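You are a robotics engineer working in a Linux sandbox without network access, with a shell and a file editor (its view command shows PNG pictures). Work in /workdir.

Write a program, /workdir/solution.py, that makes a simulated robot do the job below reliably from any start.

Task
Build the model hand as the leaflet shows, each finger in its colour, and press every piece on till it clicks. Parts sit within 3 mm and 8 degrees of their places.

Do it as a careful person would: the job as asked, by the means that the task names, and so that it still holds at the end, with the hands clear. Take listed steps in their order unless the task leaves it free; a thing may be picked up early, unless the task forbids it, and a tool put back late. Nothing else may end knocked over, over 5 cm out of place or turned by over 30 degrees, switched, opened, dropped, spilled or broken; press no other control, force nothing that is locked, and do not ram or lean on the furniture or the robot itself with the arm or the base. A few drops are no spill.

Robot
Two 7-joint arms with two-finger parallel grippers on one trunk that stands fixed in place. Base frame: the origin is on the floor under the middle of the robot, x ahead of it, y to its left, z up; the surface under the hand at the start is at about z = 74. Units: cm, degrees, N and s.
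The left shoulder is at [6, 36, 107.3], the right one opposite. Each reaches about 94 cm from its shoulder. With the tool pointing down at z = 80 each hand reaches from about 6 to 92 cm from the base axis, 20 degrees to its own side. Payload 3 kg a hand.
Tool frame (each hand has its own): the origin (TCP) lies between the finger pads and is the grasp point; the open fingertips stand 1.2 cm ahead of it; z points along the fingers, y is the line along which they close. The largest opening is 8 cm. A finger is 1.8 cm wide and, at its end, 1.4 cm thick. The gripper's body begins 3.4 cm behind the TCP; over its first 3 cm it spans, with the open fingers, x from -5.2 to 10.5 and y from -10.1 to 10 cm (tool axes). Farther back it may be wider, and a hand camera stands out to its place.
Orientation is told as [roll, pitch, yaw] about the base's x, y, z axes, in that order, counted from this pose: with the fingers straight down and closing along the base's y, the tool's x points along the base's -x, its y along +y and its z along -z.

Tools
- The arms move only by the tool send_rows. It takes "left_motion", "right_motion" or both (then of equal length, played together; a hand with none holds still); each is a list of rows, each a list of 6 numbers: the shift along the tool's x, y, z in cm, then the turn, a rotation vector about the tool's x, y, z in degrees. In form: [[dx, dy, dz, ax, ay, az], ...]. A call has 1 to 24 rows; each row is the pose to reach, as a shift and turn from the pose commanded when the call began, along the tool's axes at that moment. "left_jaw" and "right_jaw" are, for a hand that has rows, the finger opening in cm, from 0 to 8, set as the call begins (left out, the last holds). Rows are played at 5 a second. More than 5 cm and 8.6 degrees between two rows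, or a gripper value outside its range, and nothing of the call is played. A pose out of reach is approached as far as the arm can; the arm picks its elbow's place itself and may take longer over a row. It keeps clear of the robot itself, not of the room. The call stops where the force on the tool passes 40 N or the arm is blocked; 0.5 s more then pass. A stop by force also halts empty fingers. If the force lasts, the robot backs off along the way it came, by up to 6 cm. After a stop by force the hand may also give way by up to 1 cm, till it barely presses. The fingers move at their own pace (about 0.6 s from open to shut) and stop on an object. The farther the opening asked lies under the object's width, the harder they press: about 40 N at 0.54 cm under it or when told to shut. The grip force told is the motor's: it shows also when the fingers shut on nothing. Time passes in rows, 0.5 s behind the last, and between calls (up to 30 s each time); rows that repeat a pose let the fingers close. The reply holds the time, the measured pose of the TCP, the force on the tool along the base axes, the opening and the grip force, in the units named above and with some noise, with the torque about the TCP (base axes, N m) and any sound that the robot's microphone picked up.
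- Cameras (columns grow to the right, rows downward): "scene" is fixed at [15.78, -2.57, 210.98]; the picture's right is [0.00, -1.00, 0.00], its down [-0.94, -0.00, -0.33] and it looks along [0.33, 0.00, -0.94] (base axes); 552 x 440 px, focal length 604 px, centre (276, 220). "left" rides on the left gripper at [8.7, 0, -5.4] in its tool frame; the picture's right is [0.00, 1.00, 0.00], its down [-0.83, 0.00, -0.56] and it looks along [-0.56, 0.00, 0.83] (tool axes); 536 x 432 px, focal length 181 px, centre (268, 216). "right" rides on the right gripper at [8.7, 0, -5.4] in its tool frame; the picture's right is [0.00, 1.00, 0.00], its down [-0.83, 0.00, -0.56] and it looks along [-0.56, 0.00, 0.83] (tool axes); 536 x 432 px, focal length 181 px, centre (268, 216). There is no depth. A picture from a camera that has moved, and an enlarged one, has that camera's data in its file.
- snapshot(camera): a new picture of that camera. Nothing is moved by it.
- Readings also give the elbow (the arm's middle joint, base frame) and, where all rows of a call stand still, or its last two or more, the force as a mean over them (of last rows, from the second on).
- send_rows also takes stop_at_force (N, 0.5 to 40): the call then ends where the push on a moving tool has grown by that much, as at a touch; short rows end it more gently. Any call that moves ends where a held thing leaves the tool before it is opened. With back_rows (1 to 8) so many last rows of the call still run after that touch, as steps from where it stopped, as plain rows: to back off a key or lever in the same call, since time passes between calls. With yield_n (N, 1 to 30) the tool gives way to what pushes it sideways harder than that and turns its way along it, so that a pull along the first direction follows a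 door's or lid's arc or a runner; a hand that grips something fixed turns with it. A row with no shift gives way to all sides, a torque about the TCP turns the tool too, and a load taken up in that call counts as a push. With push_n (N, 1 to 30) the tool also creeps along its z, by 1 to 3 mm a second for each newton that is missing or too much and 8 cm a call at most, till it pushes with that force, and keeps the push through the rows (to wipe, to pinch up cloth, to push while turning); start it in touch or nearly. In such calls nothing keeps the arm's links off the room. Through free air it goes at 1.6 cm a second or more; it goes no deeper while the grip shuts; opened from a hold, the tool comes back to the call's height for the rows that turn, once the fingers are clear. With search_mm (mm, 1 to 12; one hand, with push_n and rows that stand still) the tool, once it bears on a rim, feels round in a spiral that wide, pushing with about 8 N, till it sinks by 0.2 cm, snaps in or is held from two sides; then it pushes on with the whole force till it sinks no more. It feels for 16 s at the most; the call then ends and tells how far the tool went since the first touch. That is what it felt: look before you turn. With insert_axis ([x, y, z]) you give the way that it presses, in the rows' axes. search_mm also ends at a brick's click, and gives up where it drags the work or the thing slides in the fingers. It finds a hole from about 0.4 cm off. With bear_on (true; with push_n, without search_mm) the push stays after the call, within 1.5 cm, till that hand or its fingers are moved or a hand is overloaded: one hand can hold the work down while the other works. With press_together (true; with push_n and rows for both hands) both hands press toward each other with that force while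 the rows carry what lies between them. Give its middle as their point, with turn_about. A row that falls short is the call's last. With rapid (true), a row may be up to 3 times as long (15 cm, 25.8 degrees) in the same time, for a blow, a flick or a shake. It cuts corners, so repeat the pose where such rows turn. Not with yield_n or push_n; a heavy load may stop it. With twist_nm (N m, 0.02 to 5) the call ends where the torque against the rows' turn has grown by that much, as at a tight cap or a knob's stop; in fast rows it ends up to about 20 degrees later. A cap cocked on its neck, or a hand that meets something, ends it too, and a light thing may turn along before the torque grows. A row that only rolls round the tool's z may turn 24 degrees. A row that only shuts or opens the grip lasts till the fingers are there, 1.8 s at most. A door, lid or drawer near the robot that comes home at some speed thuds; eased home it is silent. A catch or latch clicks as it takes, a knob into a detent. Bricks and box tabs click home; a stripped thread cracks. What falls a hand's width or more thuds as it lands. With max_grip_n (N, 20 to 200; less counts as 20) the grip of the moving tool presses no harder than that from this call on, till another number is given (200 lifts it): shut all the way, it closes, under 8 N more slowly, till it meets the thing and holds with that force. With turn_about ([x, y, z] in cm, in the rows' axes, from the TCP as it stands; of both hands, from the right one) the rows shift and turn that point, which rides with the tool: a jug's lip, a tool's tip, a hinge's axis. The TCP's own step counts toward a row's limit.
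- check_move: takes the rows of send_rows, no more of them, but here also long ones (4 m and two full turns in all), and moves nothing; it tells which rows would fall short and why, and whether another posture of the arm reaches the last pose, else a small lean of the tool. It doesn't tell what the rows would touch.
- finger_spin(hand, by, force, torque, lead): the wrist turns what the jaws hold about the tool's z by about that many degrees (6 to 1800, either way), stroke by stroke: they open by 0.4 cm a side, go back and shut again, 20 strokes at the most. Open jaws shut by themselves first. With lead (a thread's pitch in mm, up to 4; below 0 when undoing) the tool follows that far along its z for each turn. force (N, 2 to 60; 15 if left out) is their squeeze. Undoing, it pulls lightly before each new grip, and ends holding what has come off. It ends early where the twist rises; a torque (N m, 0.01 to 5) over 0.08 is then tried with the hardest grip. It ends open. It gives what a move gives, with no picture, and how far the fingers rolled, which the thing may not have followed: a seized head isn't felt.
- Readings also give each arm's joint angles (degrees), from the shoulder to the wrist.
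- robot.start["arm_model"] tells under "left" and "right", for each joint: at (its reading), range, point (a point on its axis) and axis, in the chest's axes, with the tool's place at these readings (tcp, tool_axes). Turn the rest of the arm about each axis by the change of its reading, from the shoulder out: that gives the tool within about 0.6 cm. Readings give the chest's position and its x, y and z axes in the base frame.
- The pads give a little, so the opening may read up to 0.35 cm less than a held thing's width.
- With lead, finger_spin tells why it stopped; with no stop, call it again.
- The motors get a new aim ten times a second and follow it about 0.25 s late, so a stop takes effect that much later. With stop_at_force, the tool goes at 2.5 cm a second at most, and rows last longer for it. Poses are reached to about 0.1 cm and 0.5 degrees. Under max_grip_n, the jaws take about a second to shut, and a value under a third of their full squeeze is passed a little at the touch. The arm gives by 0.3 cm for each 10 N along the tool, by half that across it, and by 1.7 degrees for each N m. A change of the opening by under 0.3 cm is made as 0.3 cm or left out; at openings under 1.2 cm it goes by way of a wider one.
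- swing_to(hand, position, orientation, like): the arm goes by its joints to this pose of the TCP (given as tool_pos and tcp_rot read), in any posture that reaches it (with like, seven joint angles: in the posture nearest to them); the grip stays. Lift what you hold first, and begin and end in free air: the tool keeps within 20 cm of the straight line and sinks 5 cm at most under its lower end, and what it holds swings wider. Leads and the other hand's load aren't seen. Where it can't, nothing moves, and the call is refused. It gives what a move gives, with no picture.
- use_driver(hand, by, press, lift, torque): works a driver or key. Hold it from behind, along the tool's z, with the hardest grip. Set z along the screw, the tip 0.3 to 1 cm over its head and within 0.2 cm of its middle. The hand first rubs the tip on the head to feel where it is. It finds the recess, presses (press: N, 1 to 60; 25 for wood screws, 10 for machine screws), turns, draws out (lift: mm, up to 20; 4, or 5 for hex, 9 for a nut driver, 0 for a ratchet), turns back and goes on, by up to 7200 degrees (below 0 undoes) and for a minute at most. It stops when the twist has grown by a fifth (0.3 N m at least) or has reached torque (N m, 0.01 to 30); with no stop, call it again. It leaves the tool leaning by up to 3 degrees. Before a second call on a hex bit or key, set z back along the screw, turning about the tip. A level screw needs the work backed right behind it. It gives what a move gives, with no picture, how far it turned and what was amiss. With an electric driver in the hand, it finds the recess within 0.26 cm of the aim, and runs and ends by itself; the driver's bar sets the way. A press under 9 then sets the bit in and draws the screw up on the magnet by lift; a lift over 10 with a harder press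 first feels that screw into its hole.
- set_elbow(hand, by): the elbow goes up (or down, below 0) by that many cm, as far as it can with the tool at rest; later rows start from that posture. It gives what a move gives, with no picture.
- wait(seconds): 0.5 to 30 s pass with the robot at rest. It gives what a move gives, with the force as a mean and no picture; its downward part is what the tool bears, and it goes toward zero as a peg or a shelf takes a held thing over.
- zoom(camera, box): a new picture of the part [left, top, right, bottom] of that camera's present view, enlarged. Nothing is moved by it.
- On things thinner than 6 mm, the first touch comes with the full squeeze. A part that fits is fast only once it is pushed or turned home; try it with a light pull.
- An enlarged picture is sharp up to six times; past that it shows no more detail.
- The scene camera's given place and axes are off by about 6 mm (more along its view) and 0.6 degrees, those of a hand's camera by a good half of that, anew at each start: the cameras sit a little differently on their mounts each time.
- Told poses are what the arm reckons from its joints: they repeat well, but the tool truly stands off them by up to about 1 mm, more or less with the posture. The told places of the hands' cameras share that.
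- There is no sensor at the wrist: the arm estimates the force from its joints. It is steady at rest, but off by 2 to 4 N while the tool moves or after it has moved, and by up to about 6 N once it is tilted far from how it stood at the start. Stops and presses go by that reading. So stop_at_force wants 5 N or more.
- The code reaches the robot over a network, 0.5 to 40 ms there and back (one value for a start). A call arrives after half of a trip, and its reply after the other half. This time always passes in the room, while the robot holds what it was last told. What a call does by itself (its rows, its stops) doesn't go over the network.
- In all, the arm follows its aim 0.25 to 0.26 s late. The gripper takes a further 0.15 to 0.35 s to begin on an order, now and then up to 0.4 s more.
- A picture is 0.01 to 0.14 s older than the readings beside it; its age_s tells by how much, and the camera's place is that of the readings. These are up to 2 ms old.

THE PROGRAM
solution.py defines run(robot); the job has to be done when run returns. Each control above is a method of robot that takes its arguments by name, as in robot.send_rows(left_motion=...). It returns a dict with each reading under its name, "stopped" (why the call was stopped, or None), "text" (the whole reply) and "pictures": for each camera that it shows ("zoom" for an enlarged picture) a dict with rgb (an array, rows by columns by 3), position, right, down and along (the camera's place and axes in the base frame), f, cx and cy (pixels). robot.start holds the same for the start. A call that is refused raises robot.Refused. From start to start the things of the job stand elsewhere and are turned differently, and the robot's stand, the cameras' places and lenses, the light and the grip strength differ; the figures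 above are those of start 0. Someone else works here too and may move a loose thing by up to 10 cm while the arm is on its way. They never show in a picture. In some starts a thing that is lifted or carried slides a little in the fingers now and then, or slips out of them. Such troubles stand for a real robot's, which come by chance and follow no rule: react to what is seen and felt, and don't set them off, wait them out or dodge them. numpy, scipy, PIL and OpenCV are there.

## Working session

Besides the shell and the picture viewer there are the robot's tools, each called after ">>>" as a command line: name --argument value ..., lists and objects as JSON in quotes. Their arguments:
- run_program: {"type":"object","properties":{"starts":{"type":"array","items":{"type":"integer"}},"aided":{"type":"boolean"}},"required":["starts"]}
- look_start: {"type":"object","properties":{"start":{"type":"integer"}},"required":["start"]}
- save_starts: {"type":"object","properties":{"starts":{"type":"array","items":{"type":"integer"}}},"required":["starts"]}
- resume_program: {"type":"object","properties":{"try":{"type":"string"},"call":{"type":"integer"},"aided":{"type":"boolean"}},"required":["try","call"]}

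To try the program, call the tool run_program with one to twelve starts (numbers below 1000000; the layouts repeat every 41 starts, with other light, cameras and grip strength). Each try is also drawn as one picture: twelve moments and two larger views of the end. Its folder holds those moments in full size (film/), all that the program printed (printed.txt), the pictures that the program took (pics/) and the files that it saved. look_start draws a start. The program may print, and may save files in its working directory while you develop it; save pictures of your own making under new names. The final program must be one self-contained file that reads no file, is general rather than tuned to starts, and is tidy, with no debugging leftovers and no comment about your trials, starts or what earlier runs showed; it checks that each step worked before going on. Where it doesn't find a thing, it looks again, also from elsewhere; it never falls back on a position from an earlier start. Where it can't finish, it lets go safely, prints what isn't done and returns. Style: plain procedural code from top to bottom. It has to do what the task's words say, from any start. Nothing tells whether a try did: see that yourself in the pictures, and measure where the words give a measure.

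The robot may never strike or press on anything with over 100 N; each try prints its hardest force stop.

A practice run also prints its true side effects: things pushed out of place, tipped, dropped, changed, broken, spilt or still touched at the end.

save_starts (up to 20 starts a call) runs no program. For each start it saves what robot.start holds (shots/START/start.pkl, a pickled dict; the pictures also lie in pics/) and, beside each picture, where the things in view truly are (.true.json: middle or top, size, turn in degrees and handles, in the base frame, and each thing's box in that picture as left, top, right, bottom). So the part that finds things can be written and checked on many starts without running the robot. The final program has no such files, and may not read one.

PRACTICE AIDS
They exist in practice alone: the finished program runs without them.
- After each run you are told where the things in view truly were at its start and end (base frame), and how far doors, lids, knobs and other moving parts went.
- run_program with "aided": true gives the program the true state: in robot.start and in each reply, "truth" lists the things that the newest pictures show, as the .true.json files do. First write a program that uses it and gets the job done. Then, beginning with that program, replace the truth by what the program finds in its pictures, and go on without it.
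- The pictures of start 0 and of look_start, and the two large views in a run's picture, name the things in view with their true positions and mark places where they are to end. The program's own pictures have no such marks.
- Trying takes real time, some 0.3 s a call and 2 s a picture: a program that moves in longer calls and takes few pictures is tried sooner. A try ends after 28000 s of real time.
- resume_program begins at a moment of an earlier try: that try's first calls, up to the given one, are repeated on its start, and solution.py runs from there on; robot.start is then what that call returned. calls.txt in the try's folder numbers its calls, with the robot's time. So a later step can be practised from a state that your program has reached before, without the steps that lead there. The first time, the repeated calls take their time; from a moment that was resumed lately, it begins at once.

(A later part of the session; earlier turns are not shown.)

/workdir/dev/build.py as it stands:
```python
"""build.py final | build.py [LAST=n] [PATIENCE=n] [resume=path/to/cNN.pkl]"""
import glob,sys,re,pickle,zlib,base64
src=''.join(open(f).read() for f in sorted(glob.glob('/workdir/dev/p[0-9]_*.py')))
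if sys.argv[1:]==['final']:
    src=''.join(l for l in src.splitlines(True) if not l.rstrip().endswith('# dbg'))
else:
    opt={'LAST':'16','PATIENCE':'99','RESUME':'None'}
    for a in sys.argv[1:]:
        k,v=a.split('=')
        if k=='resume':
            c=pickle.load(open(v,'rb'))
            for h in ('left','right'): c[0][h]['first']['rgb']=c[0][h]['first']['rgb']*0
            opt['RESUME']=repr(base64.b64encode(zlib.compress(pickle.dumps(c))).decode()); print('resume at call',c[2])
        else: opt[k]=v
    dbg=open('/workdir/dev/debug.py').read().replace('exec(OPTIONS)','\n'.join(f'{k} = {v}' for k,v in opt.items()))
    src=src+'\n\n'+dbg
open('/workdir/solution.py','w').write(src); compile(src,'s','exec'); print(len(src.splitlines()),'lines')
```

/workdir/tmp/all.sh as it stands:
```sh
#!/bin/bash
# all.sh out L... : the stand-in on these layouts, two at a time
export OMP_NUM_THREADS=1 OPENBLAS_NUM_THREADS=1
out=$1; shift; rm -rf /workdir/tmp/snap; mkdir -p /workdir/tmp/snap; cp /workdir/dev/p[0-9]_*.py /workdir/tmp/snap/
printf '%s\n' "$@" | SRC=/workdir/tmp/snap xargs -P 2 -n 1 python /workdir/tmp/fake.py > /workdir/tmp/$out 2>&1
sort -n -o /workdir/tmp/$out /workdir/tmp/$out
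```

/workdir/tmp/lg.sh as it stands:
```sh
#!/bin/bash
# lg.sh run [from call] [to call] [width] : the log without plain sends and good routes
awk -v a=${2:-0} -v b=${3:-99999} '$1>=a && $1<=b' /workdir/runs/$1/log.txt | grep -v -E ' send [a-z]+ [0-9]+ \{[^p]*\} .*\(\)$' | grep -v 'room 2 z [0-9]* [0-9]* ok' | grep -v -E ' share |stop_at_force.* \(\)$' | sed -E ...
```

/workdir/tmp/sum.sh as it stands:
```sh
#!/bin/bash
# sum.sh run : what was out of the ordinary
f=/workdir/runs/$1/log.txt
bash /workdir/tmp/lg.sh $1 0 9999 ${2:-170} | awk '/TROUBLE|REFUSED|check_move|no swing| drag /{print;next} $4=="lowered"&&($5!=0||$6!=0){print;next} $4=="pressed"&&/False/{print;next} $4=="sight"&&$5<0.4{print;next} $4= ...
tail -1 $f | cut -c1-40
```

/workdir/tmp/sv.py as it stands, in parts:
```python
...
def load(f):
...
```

```bash
cd /workdir; python - <<'EOF'
import pickle
sc=pickle.load(open('/workdir/scenes/36.pkl','rb')); sc['things']['leaflet'][:2,3]=(71.5,12); pickle.dump(sc,open('/workdir/scenes/36.pkl','wb'))
EOF
(SEED=2 V=2 STOP=9 python tmp/fake.py 2 | grep -B12 -A2 'TROUBLE ' | cut -c1-220 > tmp/a1.txt &  SEED=2 V=1 STOP=7 python tmp/fake.py 20 | grep -B5 -A2 'HIT arms' > tmp/a2.txt; wait); cat tmp/a1.txt tmp/a2.txt
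```

```text
    plan (orange knuckle) 7.27 (left (-31 -35) 3.36)
    seat (orange knuckle) 24.64 (-150 55)
    plan (yellow knuckle) 27.10 (left (-94 -35) 3.28)
    plan (yellow knuckle) 27.10 (left (-94 -35) 3.28)
    seat (yellow knuckle) 52.71 (-168 55)
    HIT arms -0.9  line_up/travel/follow left [ 48.35  -2.52 105.69] (-94 -35) [ 41.  21.  11.  92. -26.  95. -37.] [  22.  -12.  -19.  131.   -4.   60. -104.] [ 54. -34. 107.] (110 0) 12.14 (16 13) 15.16 1.00
    plan (green knuckle) 26.42 (left (94 -24) 3.32)
    route left roll -98 room 0 z None 1 [  25    4   15   91   23   81 -206]
    plan (green knuckle) 26.42 (left (94 -24) 3.32)
    seat (green knuckle) 44.04 (-168 66)
    route left roll 98 room 0 z None 1 [ 55  19  -6 120  37  26 113]
The model hand is built.
20 built 6 41s | stand:site[39.  8.] | palm:handover | rk:aside(rk 73) | rt:aside(rt 69) | yk:HIT arms -0.9  line_up/travel/follow
```

```bash
cd /workdir; python dev/build.py PATIENCE=8; (SEED=3 bash tmp/all.sh o5.txt $(seq 40 -1 0) > /dev/null 2>&1 &)
```

```text
1825 lines
```

>>> run_program --starts '[159,96,112]' --aided true

```text
start 159: the program ran to its end; ended at 1325 s after 948 calls; force stops 0; side effects: none; picture: runs/037_start159/film.png
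truly, at the start (base frame, cm): wrist stand middle [52.8, -14.5, 77.8], turned 83.0 degrees; printed palm middle [92.3, -21.2, 78.7], turned 83.0 degrees; red knuckle joint middle [55.6, 17.9, 75.1], turned -170.0 degrees; red finger tip middle [68.4, -18.0, 74.9], turned -101.0 degrees; orange knuckle joint middle [55.8, 30.9, 74.9], turned 161.0 degrees; orange finger joint middle [64.3, 0.3, 74.9], turned 42.0 degrees; orange finger tip middle [52.7, 17.0, 74.8], turned -9.0 degrees; yellow knuckle joint middle [70.4, -49.0, 74.9], turned 179.0 degrees; yellow finger joint middle [74.2, -14.6, 74.9], turned 156.0 degrees; yellow finger tip middle [41.7, -23.5, 74.8], turned -103.0 degrees; green knuckle joint middle [81.5, -17.6, 74.9], turned 118.0 degrees; green finger joint middle [66.1, 4.6, 75.8], turned 40.0 degrees; green finger tip middle [46.3, 3.9, 74.8], turned 2.0 degrees; blue knuckle joint middle [58.8, -41.6, 75.9], turned -81.0 degrees; blue finger joint middle [54.6, 4.0, 74.8], turned 95.0 degrees; blue finger tip middle [46.4, 17.9, 74.7], turned 151.0 degrees
truly, at the end (base frame, cm): wrist stand middle [48.0, -10.0, 77.8], turned 0.0 degrees; printed palm middle [46.3, -10.0, 85.0], turned 0.0 degrees; red knuckle joint middle [41.2, -10.1, 85.8], turned -12.0 degrees; red finger tip middle [41.2, -10.1, 88.3], turned 52.0 degrees; orange knuckle joint middle [44.6, -10.1, 90.8], turned -69.0 degrees; orange finger joint middle [44.6, -10.1, 93.7], turned -23.0 degrees; orange finger tip middle [44.6, -10.1, 95.6], turned 93.0 degrees; yellow knuckle joint middle [46.8, -10.0, 91.3], turned -88.0 degrees; yellow finger joint middle [46.9, -10.0, 94.6], turned -79.0 degrees; yellow finger tip middle [46.9, -10.0, 96.7], turned -87.0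 degrees; green knuckle joint middle [49.2, -10.0, 90.8], turned -88.0 degrees; green finger joint middle [49.2, -10.0, 93.9], turned -85.0 degrees; green finger tip middle [49.2, -10.0, 95.8], turned -88.0 degrees; blue knuckle joint middle [51.5, -10.0, 89.8], turned 130.0 degrees; blue finger joint middle [51.5, -10.1, 92.3], turned 25.0 degrees; blue finger tip middle [51.5, -10.1, 93.9], turned -101.0 degrees
blue knuckle: it slipped out of the fingers
orange middle: it slipped out of the fingers
blue middle: it slipped out of the fingers
green tip: row 2 steps farther than a row can; nothing moved
The model hand is built.

start 96: the program ran to its end; ended at 1121 s after 831 calls; force stops 0; side effects: none; picture: runs/037_start96/film.png
truly, at the start (base frame, cm): wrist stand middle [70.8, -9.4, 77.8], turned 75.0 degrees; printed palm middle [53.6, -34.4, 75.2], turned 70.0 degrees; red knuckle joint middle [64.8, 6.0, 75.0], turned 114.0 degrees; red finger tip middle [84.7, 0.3, 74.9], turned -88.0 degrees; orange knuckle joint middle [57.4, 4.0, 74.9], turned 125.0 degrees; orange finger joint middle [83.8, -5.1, 74.9], turned -159.0 degrees; orange finger tip middle [71.6, -21.3, 74.8], turned -170.0 degrees; yellow knuckle joint middle [84.4, -18.3, 74.9], turned 0.0 degrees; yellow finger joint middle [60.2, -3.4, 74.9], turned 70.0 degrees; yellow finger tip middle [78.2, -44.9, 74.8], turned 45.0 degrees; green knuckle joint middle [73.7, -27.3, 75.8], turned -5.0 degrees; green finger joint middle [59.8, -7.4, 74.9], turned 172.0 degrees; green finger tip middle [77.4, 16.3, 75.7], turned -98.0 degrees; blue knuckle joint middle [91.7, -21.4, 74.9], turned 152.0 degrees; blue finger joint middle [63.8, -22.4, 74.8], turned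 64.0 degrees; blue finger tip middle [80.9, 11.4, 75.6], turned 63.0 degrees
truly, at the end (base frame, cm): wrist stand middle [40.9, 0.0, 77.8], turned 0.0 degrees; printed palm middle [39.2, 0.0, 85.0], turned 0.0 degrees; red knuckle joint middle [34.1, 0.0, 85.8], turned 116.0 degrees; red finger tip middle [34.1, 0.0, 88.3], turned -136.0 degrees; orange knuckle joint middle [37.5, 0.0, 90.8], turned -67.0 degrees; orange finger joint middle [37.5, 0.0, 93.7], turned 110.0 degrees; orange finger tip middle [37.5, 0.1, 95.6], turned 54.0 degrees; yellow knuckle joint middle [39.8, 0.0, 91.3], turned -146.0 degrees; yellow finger joint middle [39.8, 0.1, 94.6], turned -108.0 degrees; yellow finger tip middle [39.8, 0.1, 96.7], turned -111.0 degrees; green knuckle joint middle [42.1, 0.0, 90.8], turned -108.0 degrees; green finger joint middle [42.2, -0.1, 93.9], turned -80.0 degrees; green finger tip middle [42.2, -0.1, 95.8], turned -74.0 degrees; blue knuckle joint middle [44.4, 0.0, 89.8], turned -96.0 degrees; blue finger joint middle [44.5, -0.1, 92.3], turned -101.0 degrees; blue finger tip middle [44.5, -0.1, 93.9], turned -86.0 degrees
yellow knuckle: it slipped out of the fingers
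yellow middle: it is not where it was seen
green tip: row 2 steps farther than a row can; nothing moved
The model hand is built.

start 112: the program ran to its end; ended at 892 s after 645 calls; force stops 0; side effects: none; picture: runs/037_start112/film.png
truly, at the start (base frame, cm): wrist stand middle [61.8, -5.3, 77.8], turned -81.0 degrees; printed palm middle [76.3, -15.2, 78.8], turned -125.0 degrees; red knuckle joint middle [49.8, -3.2, 75.0], turned 48.0 degrees; red finger tip middle [76.7, 25.3, 74.9], turned -118.0 degrees; orange knuckle joint middle [73.2, 6.3, 74.9], turned 155.0 degrees; orange finger joint middle [74.4, 0.2, 74.9], turned -124.0 degrees; orange finger tip middle [64.9, 37.0, 74.8], turned 16.0 degrees; yellow knuckle joint middle [44.6, 3.4, 74.9], turned -35.0 degrees; yellow finger joint middle [52.8, 14.4, 74.9], turned -167.0 degrees; yellow finger tip middle [50.0, -29.1, 74.8], turned -98.0 degrees; green knuckle joint middle [78.6, -32.8, 74.9], turned -90.0 degrees; green finger joint middle [64.3, 14.7, 75.8], turned 50.0 degrees; green finger tip middle [66.0, 21.2, 75.7], turned 128.0 degrees; blue knuckle joint middle [67.9, -29.3, 74.9], turned -152.0 degrees; blue finger joint middle [64.2, -40.8, 74.8], turned 36.0 degrees; blue finger tip middle [45.6, 23.1, 74.7], turned 28.0 degrees
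truly, at the end (base frame, cm): wrist stand middle [38.8, -9.9, 77.8], turned 0.0 degrees; printed palm middle [37.1, -9.9, 85.0], turned 0.0 degrees; red knuckle joint middle [32.1, -9.9, 85.8], turned 113.0 degrees; red finger tip middle [32.1, -10.0, 88.3], turned 97.0 degrees; orange knuckle joint middle [35.4, -10.0, 90.8], turned 111.0 degrees; orange finger joint middle [35.5, -10.1, 93.7], turned 108.0 degrees; orange finger tip middle [35.5, -10.2, 95.7], turned 104.0 degrees; yellow knuckle joint middle [37.7, -9.9, 91.3], turned -65.0 degrees; yellow finger joint middle [37.8, -9.9, 94.6], turned -104.0 degrees; yellow finger tip middle [37.8, -9.8, 96.7], turned -102.0 degrees; green knuckle joint middle [40.0, -10.0, 90.8], turned -92.0 degrees; green finger joint middle [40.1, -10.1, 93.9], turned -87.0 degrees; green finger tip middle [40.2, -10.1, 95.8], turned -75.0 degrees; blue knuckle joint middle [42.3, -10.0, 89.8], turned -89.0 degrees; blue finger joint middle [42.4, -10.1, 92.3], turned 63.0 degrees; blue finger tip middle [42.4, -10.1, 93.9], turned -86.0 degrees
blue middle: it slipped out of the fingers
The model hand is built.
```

```bash
cd /workdir; for s in 159 96 112; do echo == $s; bash tmp/sum.sh 037_start$s 150; done; cat tmp/o5.txt | sed -E 's/aside\([a-z]+ /as(/g; s/stand:site//; s/ +/ /g' | grep -E 'HIT|TROUBLE|GAVE|CRASH|cost[7-9]|cost[0-9]{4}|sw(L)?(-)'; wc -l tmp/o5.txt
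```

```text
== 159
53 t78 r119 plan palm 453.83 (right (-127 -59) 5.11)
147 t212 r289 sight 0.26 [-0.08 0.11 -0.02] [0. -0.03 0. ] ((stand [48.03 -10.05 77.78] 0 0 err [0.03 -0.05 -0.02] 0.00 0))
217 t329 r421 sight 0.36 [-0.27 -0.02 -0.1 ] [0. -0.06 0.01] ((stand [47.81 -10.16 77.7 ] 0 0 err [-0.19 -0.16 -0.1 ] 0.00 0))
347 t508 r636 TROUBLE (blue knuckle) it slipped out of the fingers
419 t588 r749 plan (orange middle) 356.32 (right (132 0) 2.50)
452 t633 r791 TROUBLE (orange middle) it slipped out of the fingers
497 t692 r871 sight 0.25 [0. 0.27 0.03] [-0. 0. 0.02] ((stand [48.02 -10.04 77.83] 0 0 err [0.02 -0.04 0.03] 0.00 0))
501 t696 r876 sight 0.37 [0.01 -0. 0.09] [-0.02 -0. -0. ] ((stand [48.03 -10.04 77.89] 0 0 err [0.03 -0.04 0.09] 0.00 0))
556 t773 r959 sight 0.18 [0. -0.03 -0.21] [0. -0.02 -0.02] ((stand [48.03 -10.07 77.59] 0 0 err [0.03 -0.07 -0.21] 0.00 0))
648 t896 r1121 TROUBLE (blue middle) it slipped out of the fingers
732 t1014 r1289 sight 0.37 [-0. -0.04 -0.21] [0. 0.03 -0. ] ((stand [48.03 -10.07 77.59] -1 0 err [0.03 -0.07 -0.21] 0.00 0))
770 t1073 r1360 sight 0.15 [0. 0. -0.05] [0. -0. -0.03] ((stand [47.94 -10.07 77.75] -1 0 err [-0.06 -0.07 -0.05] 0.00 0))
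829 t1159 r1483 sight 0.39 [-0.01 -0.01 -0.32] [-0. 0. 0.02] ((stand [48.09 -10.07 77.48] -1 0 err [0.09 -0.07 -0.32] 0.00 0))
834 t1162 r1491 REFUSED send_rows row 2 steps farther than a row can; nothing moved
834 t1162 r1491 TROUBLE (green tip) row 2 steps farther than a row can; nothing moved
895 t1254 r1622 sight 0.39 [0. 0.16 -0.28] [-0. -0. 0.02] ((stand [48.17 -10.03 77.52] 0 0 err [0.17 -0.03 -0.28] 0.00 0))
948 t1325 r1757 send right 9 {} [ 54.   
== 96
120 t163 r217 sight 0.29 [0.04 0. -0.01] [-0.01 -0.01 -0. ] ((stand [40.84 -0.07 77.79] 0 0 err [-0.06 -0.07 -0.01] 1.00 0))
156 t225 r285 sight 0.21 [-0.2 0.01 -0.11] [-0. 0.01 0.02] ((stand [40.69 -0.02 77.69] 0 0 err [-0.21 -0.02 -0.11] 1.00 0))
215 t300 r378 TROUBLE (yellow knuckle) it slipped out of the fingers
370 t496 r638 plan (blue knuckle) 835.87 (right (-178 -24) 5.30)
488 t662 r830 inspected (yellow middle) 0.00 False ()
488 t662 r830 TROUBLE (yellow middle) it is not where it was seen
534 t715 r896 sight 0.15 [0.02 -0.01 -0.22] [0. 0.01 0.02] ((stand [40.6 0.03 77.58] 0 0 err [-0.3 0.03 -0.22] 0.00 0))
674 t910 r1195 lowered 0 1 [-0.02 0.15 0.34]
698 t940 r1237 sight 0.28 [0.03 0.05 -0.21] [0. 0. -0.02] ((stand [40.95 -0.1 77.59] 0 0 err [0.05 -0.1 -0.21] 0.00 0))
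704 t944 r1247 REFUSED send_rows row 2 steps farther than a row can; nothing moved
704 t944 r1247 TROUBLE (green tip) row 2 steps farther than a row can; nothing moved
831 t1121 r1507 send right 8 {} [ 54.03 
== 112
74 t104 r156 lowered 0 1 [-0.07 -0.12 1.21]
76 t106 r159 lowered 0 -1 [-0.06 0.16 1.26]
78 t111 r165 lowered 1 0 [-0.17 0.04 0.12]
106 t152 r212 sight 0.33 [-0.27 0.14 -0.03] [0.01 0.01 0. ] ((stand [38.93 -9.9 77.77] 0 0 err [0.03 0. -0.03] 0.00 0))
214 t295 r396 sight 0.38 [0.11 0.05 -0.12] [-0.01 0.04 0.06] ((stand [38.87 -9.91 77.68] 0 0 err [-0.03 -0.01 -0.12] 0.00 0))
247 t335 r451 sight 0.37 [0.01 -0.12 -0.02] [-0. 0. 0.02] ((stand [38.77 -10.07 77.78] 0 0 err [-0.03 -0.17 -0.02] 0.00 0))
271 t368 r497 plan (blue knuckle) 381.10 (right (148 0) 4.26)
347 t470 r628 grip (orange middle) 0.59 16 [0.09 -0. -0.23] [-0. 0.23 -0. ] ((om [35.35 -10.08 96.28] 175 0 err [-0.05 0.02 -0.02] 107.00 0))
379 t521 r688 sight 0.28 [0.03 0.01 -0.26] [0. 0.06 -0.03] ((stand [38.77 -10.02 77.54] 0 0 err [-0.03 -0.12 -0.26] 0.00 0))
442 t600 r781 TROUBLE (blue middle) it slipped out of the fingers
494 t676 r870 sight 0.32 [-0. 0.22 0.08] [0. -0.02 0. ] ((stand [38.87 -10.09 77.88] 0 0 err [0.07 -0.19 0.08] 0.00 0))
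498 t679 r876 grip (blue middle) 0.59 16 [-0.15 -0. -0.37] [-0. -1.09 0. ] ((bm [42.72 -10.32 94.62] 268 1 err [0.12 -0.12 0.12] 62.00 1))
564 t784 r1009 sight 0.17 [-0.14 -0.39 0.34] [-0. -0.03 0. ] ((stand [38.72 -10.43 78.14] 0 0 err [-0.08 -0.53 0.34] 0.00 0))
594 t824 r1071 sight 0.35 [-0.01 0.13 -0.17] [0.01 -0.07 -0.03] ((stand [39.08 -9.93 77.63] 0 0 err [0.28 -0.03 -0.17] 0.00 0))
645 t892 r1191 send right 7 {} [ 54.05 -
4 built 15 86s | [48. 6.] | palm:handover | rk:sw,as(55),sw,swL | rt:as(57),sw,swL | yk:swL | gk:cost407 | bk:TROUBLE[the right hand didn't get there: out of reach],sw,sw,cost717,as(25) | ym:sw,as(32) | bm:sw | ot:as(73) | yt:sw
9 built 15 80s | [41. 0.] | palm:drag,handover | rk:as(62),sw | ok:as(23) | gk:sw,cost772,as(20),HIT finger -0.0 gk put_down/let_go/jaws | om:as(56) | gm:SEAT139 | ot:SEAT183,as(71) | yt:sw | bt:sw,as(24)
14 built 15 80s | [41. 0.] | palm:handover | yk:sw | gk:as(23) | bk:cost881,as(16) | om:as(56) | ot:as(65) | yt:as(20) | gt:sw | bt:as(23)
15 built 14 86s | [48. 2.] | palm:drag,handover | rt:sw,as(63),swL | yk:sw | gm:SEAT102 | ot:as(59) | yt:sw | GAVE UP | sw0.2 | as(25) | TROUBLE[no way there for the right hand] | as(25) | TROUBLE[no way there for the right hand] | as(25) | TROUBLE[no way there for the right hand] | as(25) | TROUBLE[no way there for the right hand]
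20 built 15 99s | [39. 8.] | palm:handover | rk:as(72),swL | rt:as(69),as(100) | yk:HIT arms -0.8 line_up/travel/follow | om:as(68),swL | ym:sw | gm:sw | ot:as(92),swL
31 built 15 110s | [39. -2.] | palm:drag,handover | rt:sw,as(56) | ok:sw | yk:cost726,as(53) | gk:as(46) | ym:as(31) | gm:as(34) | ot:as(79) | bt:sw
41 tmp/o5.txt
```

```bash
cd /workdir && wc -l dev/p*.py && cat dev/p7*.py
```

```text
  179 dev/p1_models.py
  208 dev/p2_see.py
  252 dev/p3_find.py
  391 dev/p4_plan.py
  203 dev/p5_move.py
  197 dev/p6_look.py
  312 dev/p7_job.py
 1742 total


# ---------------------------------------------------------------- handling parts

def pick(job, name, plan):
    """Grips a part as planned and lifts it a little."""
    hand, T = plan['hand'], plan['tool']
    arm = job[hand]
    rest(job, OTHER[hand])
    jaws(job, hand, plan['opening'])
    above = 2.5 if name in PIECES else 4.5
    travel(job, hand, T, above)
    settle(job, hand, raised(T, above))
    short = feel(job, hand, T, 12)
    if short < 0.35:
        jaws(job, hand, 0)
    log('picked', name, short, arm['gap'], plan['width'])  # dbg
    if short >= 0.35 or not 1.2 < arm['gap'] < plan['width'] + 0.4:
        jaws(job, hand, plan['opening'])
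        move(job, hand, raised(arm['tool'], 5))
        raise Trouble('the fingers met something on the way down' if short >= 0.35 else 'the fingers shut without it')
    grip = np.linalg.inv(T) @ job['things'].pop(name)
    if name in PIECES:
        centre, squared = middle(name, grip), grip[:3, 2] * ((1, 0, 1) if abs(grip[1, 2]) < 0.7 else (0, 1, 0))
        grip = shift(centre[0], 0, centre[2]) @ turning(grip[:3, 2], squared) @ shift(*-centre) @ grip
    elif name == 'palm' and abs(grip[1, 1]) > 0.7:
        grip = turning(grip[:3, 1], (0, np.sign(grip[1, 1]), 0)) @ grip
        grip[1, 3] = 0
    miss = (np.linalg.inv(arm['tool']) @ T)[:3, 3]
    arm['load'], arm['grip'] = name, shift(miss[0], 0, miss[2]) @ grip
    move(job, hand, raised(arm['tool'], 3))
    draw_in(job, hand)


def drag_palm(job, hand):
    """Slides the lying palm to a better place, with the shut fingertips pressed on its face."""
    arm, path = job[hand], plan_drag(job, hand)
    log('drag', path and (path[0][:3, 3], path[-1][:3, 3], describe(path[0]), len(path)))  # dbg
    if path is None:
        raise Trouble('it is out of reach')
    jaws(job, hand, 0)
    travel(job, hand, path[0], 2)
    feel(job, hand, raised(path[0], -0.6), 7)
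    start = arm['tool']
    slide = [shift(*(T - path[0])[:3, 3]) @ start for T in path]
    send(job, hand, slide + slide[-1:], push_n=10, insert_axis=(-start[2, :3]).tolist())
    job['things']['palm'] = shift(*(arm['tool'] - start)[:2, 3]) @ job['things']['palm']
    move(job, hand, raised(arm['tool'], 4))


def fetch(job, name):
    """Looks at a part from close by and picks it up; gives the hand that holds it."""
    looked = None
    for _ in range(8):
        point = middle(name, job['things'][name])
        cost, plan = plan_grip(job, name, SIDE)
        if cost > 500:
            cost, plan = plan_grip(job, name, SIDE, 1400)
        log('plan', name, cost, plan and (plan['hand'], describe(plan['tool']), plan['opening']))  # dbg
        job['trying'] = [plan] if plan else []
        hand = plan['hand'] if plan else 'left' if point[1] > 0 else 'right'
        if not (looked and np.linalg.norm(looked[1] - point) < 3 and (looked[0] == hand or plan is None)):
            looked = hand, point
            inspect(job, name, hand, plan['tool'] if plan else overlook(job, hand, point))
        elif name == 'palm' and cost > 500 and job['things'][name][2, 2] < 0.7:
            drag_palm(job, hand)
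            looked = None
        elif plan is None:
            raise Trouble('there is no way to grip it')
        else:
            pick(job, name, plan)
            job['trying'] = []
            return hand
    raise Trouble('it is not where it was seen')


def let_go(job, hand, pose):
    """Opens the fingers, leaving the load at this pose, and lifts them clear."""
    arm = job[hand]
    job['things'][arm['load']], arm['load'] = pose, None
    jaws(job, hand, arm['gap'] + 1.3)
    move(job, hand, raised(arm['tool'], 5))


def put_down(job, hand, T):
    """Sets the load on the table with the tool at the pose T, or higher if the load has slid down."""
    arm = job[hand]
    travel(job, hand, T, 2.5)
    settle(job, hand, raised(T, 2.5))
    for force in (8, 14):
        feel(job, hand, raised(T, -0.05 if arm['load'] in PIECES else -0.5), force)
        short = arm['tool'][2, 3] - T[2, 3]
        if short < 0.4:
            break
    if short > 2:
        move(job, hand, raised(T, 5))
        raise Trouble('something is in the way where it should be put down')
    let_go(job, hand, raised(arm['tool'], -short) @ arm['grip'])


def set_aside(job, hand):
    """Lays what this hand holds on a free spot."""
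    if job[hand]['load']:
        rest(job, OTHER[hand])
        cost, T = plan_aside(job, hand)
        log('aside', job[hand]['load'], cost, T is not None and (T[:3, 3], describe(T)))  # dbg
        if T is None:
            raise Trouble('there is no free spot to lay it on')
        put_down(job, hand, T)


def hand_over(job, giver):
    """Passes the palm from the hand that holds its thumb to the other, which takes it by its faces; gives the hand that has it then."""
    taker, arm = OTHER[giver], job[giver]
    plans = plan_handover(job, giver)
    log('handover', len(plans), plans and (plans[0][0][:3, 3], lean_and_yaw(plans[0][0]), lean_and_yaw(plans[0][1])))  # dbg
    if not plans:
        return giver
    give, take = plans[0]
    travel(job, giver, give)
    settle(job, giver, give)
    jaws(job, taker, 6)
    travel(job, taker, take @ shift(z=-7))
    settle(job, taker, take @ shift(z=-7))
    if feel(job, taker, take, 12) < 0.6:
        jaws(job, taker, 0)
    log('taken', job[taker]['gap'])  # dbg
    if not 2.0 < job[taker]['gap'] < 2.8:
        jaws(job, taker, 6)
        move(job, taker, take @ shift(z=-8))
        raise Trouble("the other hand didn't get hold of it")
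    job[taker].update(load='palm', grip=np.linalg.inv(take) @ give @ arm['grip'])
    arm['load'] = None
    jaws(job, giver, 3.6)
    move(job, giver, arm['tool'] @ shift(z=-8))
    rest(job, giver)
    return taker


def sight_peg(job, name, view, across, radius):
    """Corrects the stand's place along a level direction across this view, by the model's outline round the place of a part.
    Gives the view set level with the model, or None if the model doesn't show there."""
    seat = places(np.eye(4))[name][:3, 3]
    parts = [(np.linalg.norm(part - seat, axis=1).min(), part) for parts in model_looks(job).values() for part in parts]
    spread = np.r_[0.5 * abs(across[:2]) + 0.01, 0.3, 0.01, 0.01, 0.01]
    around, close = ({'any': [part for distance, part in parts if distance < limit]} for limit in (radius, 1.3))
    quality, rough = max((fit(shift(*(off * across)) @ job['site'], around, [view], spread) for off in (0, -0.6, 0.6)), key=lambda found: found[0])
    seen = fit(rough, close, [view], spread / 4, (0.15, 0.1, 0.1))[1]
    error = (seen - job['site'])[:3, 3]
    keep('stand', [view], job['site'], seen, around)  # dbg
    log('sight', quality, error, (seen - rough)[:3, 3], show(with_things(job, {'stand': seen}), 'stand'))  # dbg
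    if quality < 0.22 or np.linalg.norm(error) > 1.2:
        return None
    note_stand(job, shift(*(across * (across @ error))) @ job['site'])
    return dict(view, eye=view['eye'] + (job['site'] - seen)[:3, 3])


def line_up(job, hand, T):
    """Holds the part over its place and measures it against the model: across the fingers with
    this hand's camera, along them with the other's. Gives the tool pose that seats it, or None."""
    arm, other = job[hand], OTHER[hand]
    name = arm['load']
    height, half = (2.2, 7) if name in PIECES else (4.0, 13)
    point = apply(places(job['site'])[name], (0, 0, 2.3))
    travel(job, hand, T, height + 3)
    sight_peg(job, name, look(job, hand, point - (0, 0, 3), half, placed(arm['tool'] @ arm['grip'], SHAPES[name])), T[:3, 1], half)
    station = plan_watch(job, other, name, T)[1]
    eye = apply(station, MOUNT[:3, 3])
    jaws(job, other, 8)
    travel(job, other, station)
    for _ in range(3):
        move(job, hand, raised(T, height))
        near_finger = min(placed(arm['tool'], finger_shape(arm['gap'] - 0.2, 0.1)), key=lambda part: np.linalg.norm(part.mean(0) - eye))
        view = sight_peg(job, name, look(job, other, point, half, [near_finger]), unit(np.cross(point - eye, (0, 0, 1))), 0.75 * half)
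        if view is None:
            raise Trouble('the stand has moved')
        before = arm['grip']
        measure_grip(job, hand, view, [0.4, 0.02, 0.4, 0.3, 5, 0.3])
        T = plan_seat(job, hand, name, arm['grip'], T)[1]
        if T is None or (apart(before, arm['grip'])[0] < 0.6 and apart(before, arm['grip'])[1] < 6):
            break
        travel(job, hand, T, height + 3)
    return T


def push_home(job, hand, T):
    """Lowers the held part over its peg, a little to one side after another while it bears on the peg's top, and pushes. True if it clicks."""
    arm = job[hand]
    clear = 1.15 if arm['load'] in PIECES else 1.75
    for along, across in ((0, 0), (0, 1), (0, -1), (1, 0), (-1, 0), (0, 2), (0, -2), (1, 1.3), (-1, -1.3), (1, -1.3), (-1, 1.3)):
        seat = shift(*(0.17 * (along * np.cross(T[:3, 1], (0, 0, 1)) + across * T[:3, 1]))) @ T
        follow(job, hand, between(arm['tool'], raised(arm['tool'], max(0, T[2, 3] + clear - arm['tool'][2, 3]))) + [raised(seat, clear)] * 2)
        heard = send(job, hand, [raised(seat, height) for height in np.arange(clear - 0.2, -0.7, -0.2)], stop_at_force=12)['text']
        log('lowered', along, across, (arm['tool'] - T)[:3, 3])  # dbg
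        height = arm['tool'][2, 3] - T[2, 3]
        if 'snap' in heard or height < 0.58:
            break
    for force in (22, 30) if 'snap' in heard or -0.35 < height < 0.58 else ():
        heard += send(job, hand, [arm['tool']] * 8, push_n=force, insert_axis=(-T[2, :3]).tolist())['text']
        if 'snap' in heard:
            break
    log('pressed', arm['load'], describe(T), (arm['tool'] - T)[:3, 3], 'snap' in heard)  # dbg
    return 'snap' in heard


def press_on(job, hand, most):
    """Presses the held part into its place till it clicks; False if with this grip it takes more than the most effort."""
    arm = job[hand]
    name, T = arm['load'], None
    for _ in range(2):
        cost, T = plan_seat(job, hand, name, arm['grip'], T)
        log('seat', name, cost, T is not None and describe(T))  # dbg
        T = line_up(job, hand, T) if cost < most else None
        if T is None:
            return False
        if push_home(job, hand, T):
            job['built'].append(name)
            let_go(job, hand, places(job['site'])[name])
            return True
        move(job, hand, raised(arm['tool'], 3))
    raise Trouble("it doesn't click home")


# ---------------------------------------------------------------- the job

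def clear_site(job):
    """Lays aside the pieces that the finished model would cover or keep the hands from."""
    for name in PIECES:
        if name in job['things']:
            future = with_things(job, {'model': job['site']})
            covered = clearance(apply(job['things'][name], CLOUDS[name]), job['site'], solids(STAND_BASE)) < 1
            if (covered or plan_grip(future, name, SIDE)[0] > 400) and plan_grip(job, name, SIDE)[0] < (np.inf if covered else 400):
                set_aside(job, fetch(job, name))


def place_stand(job):
    """Turns the stand's thick peg toward the robot, on a site that both hands reach from all sides."""
    plan = plan_grip(job, 'stand', SIDE)[1]
    if plan is None:
        raise Trouble('there is no way to grip it')
    cost, site = plan_site(job, plan['hand'], np.linalg.inv(plan['tool']) @ job['things']['stand'])
    log('site', cost, site is not None and site[:2, 3])  # dbg
    if site is None:
        raise Trouble('there is no free site for it')
    job['site'] = site
    clear_site(job)
    hand = fetch(job, 'stand')
    put_down(job, hand, site @ np.linalg.inv(job[hand]['grip']))
    note_stand(job, job['things']['stand'])
    clear_site(job)


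def add_part(job, name):
    """Fetches a part and presses it on; if the first grip won't do for that, it is laid down and taken anew."""
    for most in (140, 250, 600, 600):
        hand = fetch(job, name)
        if name == 'palm' and abs(job[hand]['grip'][1, 1]) < 0.7:
            hand = hand_over(job, hand)
        if press_on(job, hand, most):
            return
        set_aside(job, hand)
    raise Trouble("no grip on it will do")


def label(name):
    return name if isinstance(name, str) else ' '.join(name)


def do_step(job, name):
    """One step of the leaflet. After any trouble the hands are emptied and the table is looked over again."""
    for attempt in range(7):
        try:
            if attempt or name not in job['things']:
                for hand in SIDE:
                    set_aside(job, hand)
                survey(job)
            if name not in job['things']:
                raise Trouble("it doesn't show on the table")
            if name == 'stand':
                place_stand(job)
            elif name not in job['built']:
                add_part(job, name)
            return True
        except (Trouble, job['robot'].Refused) as trouble:
            print(f'{label(name)}: {trouble}')
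            job['failed'] += job.pop('trying', [])
            log('TROUBLE', name, trouble)  # dbg
            stop_here(job)  # dbg
    return False


def run(robot):
    robot = recorder(robot)  # dbg
    job = {'robot': robot, 'things': {}, 'built': [], 'failed': [], 'surveys': 0, 'edges': {'left': 52}}
    for hand, side in SIDE.items():
        first = robot.start['pictures'][hand]
        job[hand] = {'side': side, 'shoulder': np.add(robot.start['chest position'], (6, 36 * side, 0)), 'first': first,
                     'bias': tool_of(first)[:3, 3] - robot.start[hand + '_tool_pos'], 'load': None, 'grip': None}
        job[hand]['resting'] = limbs_at(job[hand], posture(job[hand], rest_pose(hand))[1])
    note(job, robot.start)
    job = resumed(job)  # dbg
    steps = ['stand', 'palm', *PIECES]
    steps = steps_left(job, steps)  # dbg
    while steps and do_step(job, steps[0]):
        steps.pop(0)
        checkpoint(job, steps)  # dbg
    for action, hand in itertools.product((set_aside, rest), SIDE):
        try:
            action(job, hand)
        except (Trouble, robot.Refused) as trouble:
            print(f'{hand} hand: {trouble}')
    print('Not done: ' + ', '.join(map(label, steps)) if steps else 'The model hand is built.')
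```

```bash
cd /workdir && bash tmp/lg.sh 037_start96 695 705 220; cat dev/build.py
```

```text
695 t936 r1229 seat (green tip) 39.42 (-168 66)
698 t940 r1237 sight 0.28 [0.03 0.05 -0.21] [0. 0. -0.02] ((stand [40.95 -0.1 77.59] 0 0 err [0.05 -0.1 -0.21] 0.00 0))
703 t944 r1247 sight 0.69 [0.04 0. -0.06] [0. 0. -0.] ((stand [40.94 -0.11 77.74] 0 0 err [0.04 -0.11 -0.06] 0.00 0))
703 t944 r1247 grip (green tip) 0.81 1 [-0.16 -0. -0.05] [-0. 2.31 0. ] ((gt [41.95 -0.1 98.4 ] -78 2 err [0.05 -0.1 0.2 ] -75.00 2))
704 t944 r1247 REFUSED send_rows row 2 steps farther than a row can; nothing moved
704 t944 r1247 TROUBLE (green tip) row 2 steps farther than a row can; nothing moved
704 t944 r1247 _answer:53 < call:67 < go:1794 < send:1077 < follow:1089 < push_home:1622 < press_on:1646 < add_part:1689 < do_step:1712
"""build.py final | build.py [LAST=n] [PATIENCE=n] [resume=path/to/cNN.pkl]"""
import glob,sys,re,pickle,zlib,base64
src=''.join(open(f).read() for f in sorted(glob.glob('/workdir/dev/p[0-9]_*.py')))
if sys.argv[1:]==['final']:
    src=''.join(l for l in src.splitlines(True) if not l.rstrip().endswith('# dbg'))
else:
    opt={'LAST':'16','PATIENCE':'99','RESUME':'None'}
    for a in sys.argv[1:]:
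        k,v=a.split('=')
        if k=='resume':
            c=pickle.load(open(v,'rb'))
            for h in ('left','right'): c[0][h]['first']['rgb']=c[0][h]['first']['rgb']*0
            opt['RESUME']=repr(base64.b64encode(zlib.compress(pickle.dumps(c))).decode()); print('resume at call',c[2])
        else: opt[k]=v
    dbg=open('/workdir/dev/debug.py').read().replace('exec(OPTIONS)','\n'.join(f'{k} = {v}' for k,v in opt.items()))
    src=src+'\n\n'+dbg
open('/workdir/solution.py','w').write(src); compile(src,'s','exec'); print(len(src.splitlines()),'lines')
```

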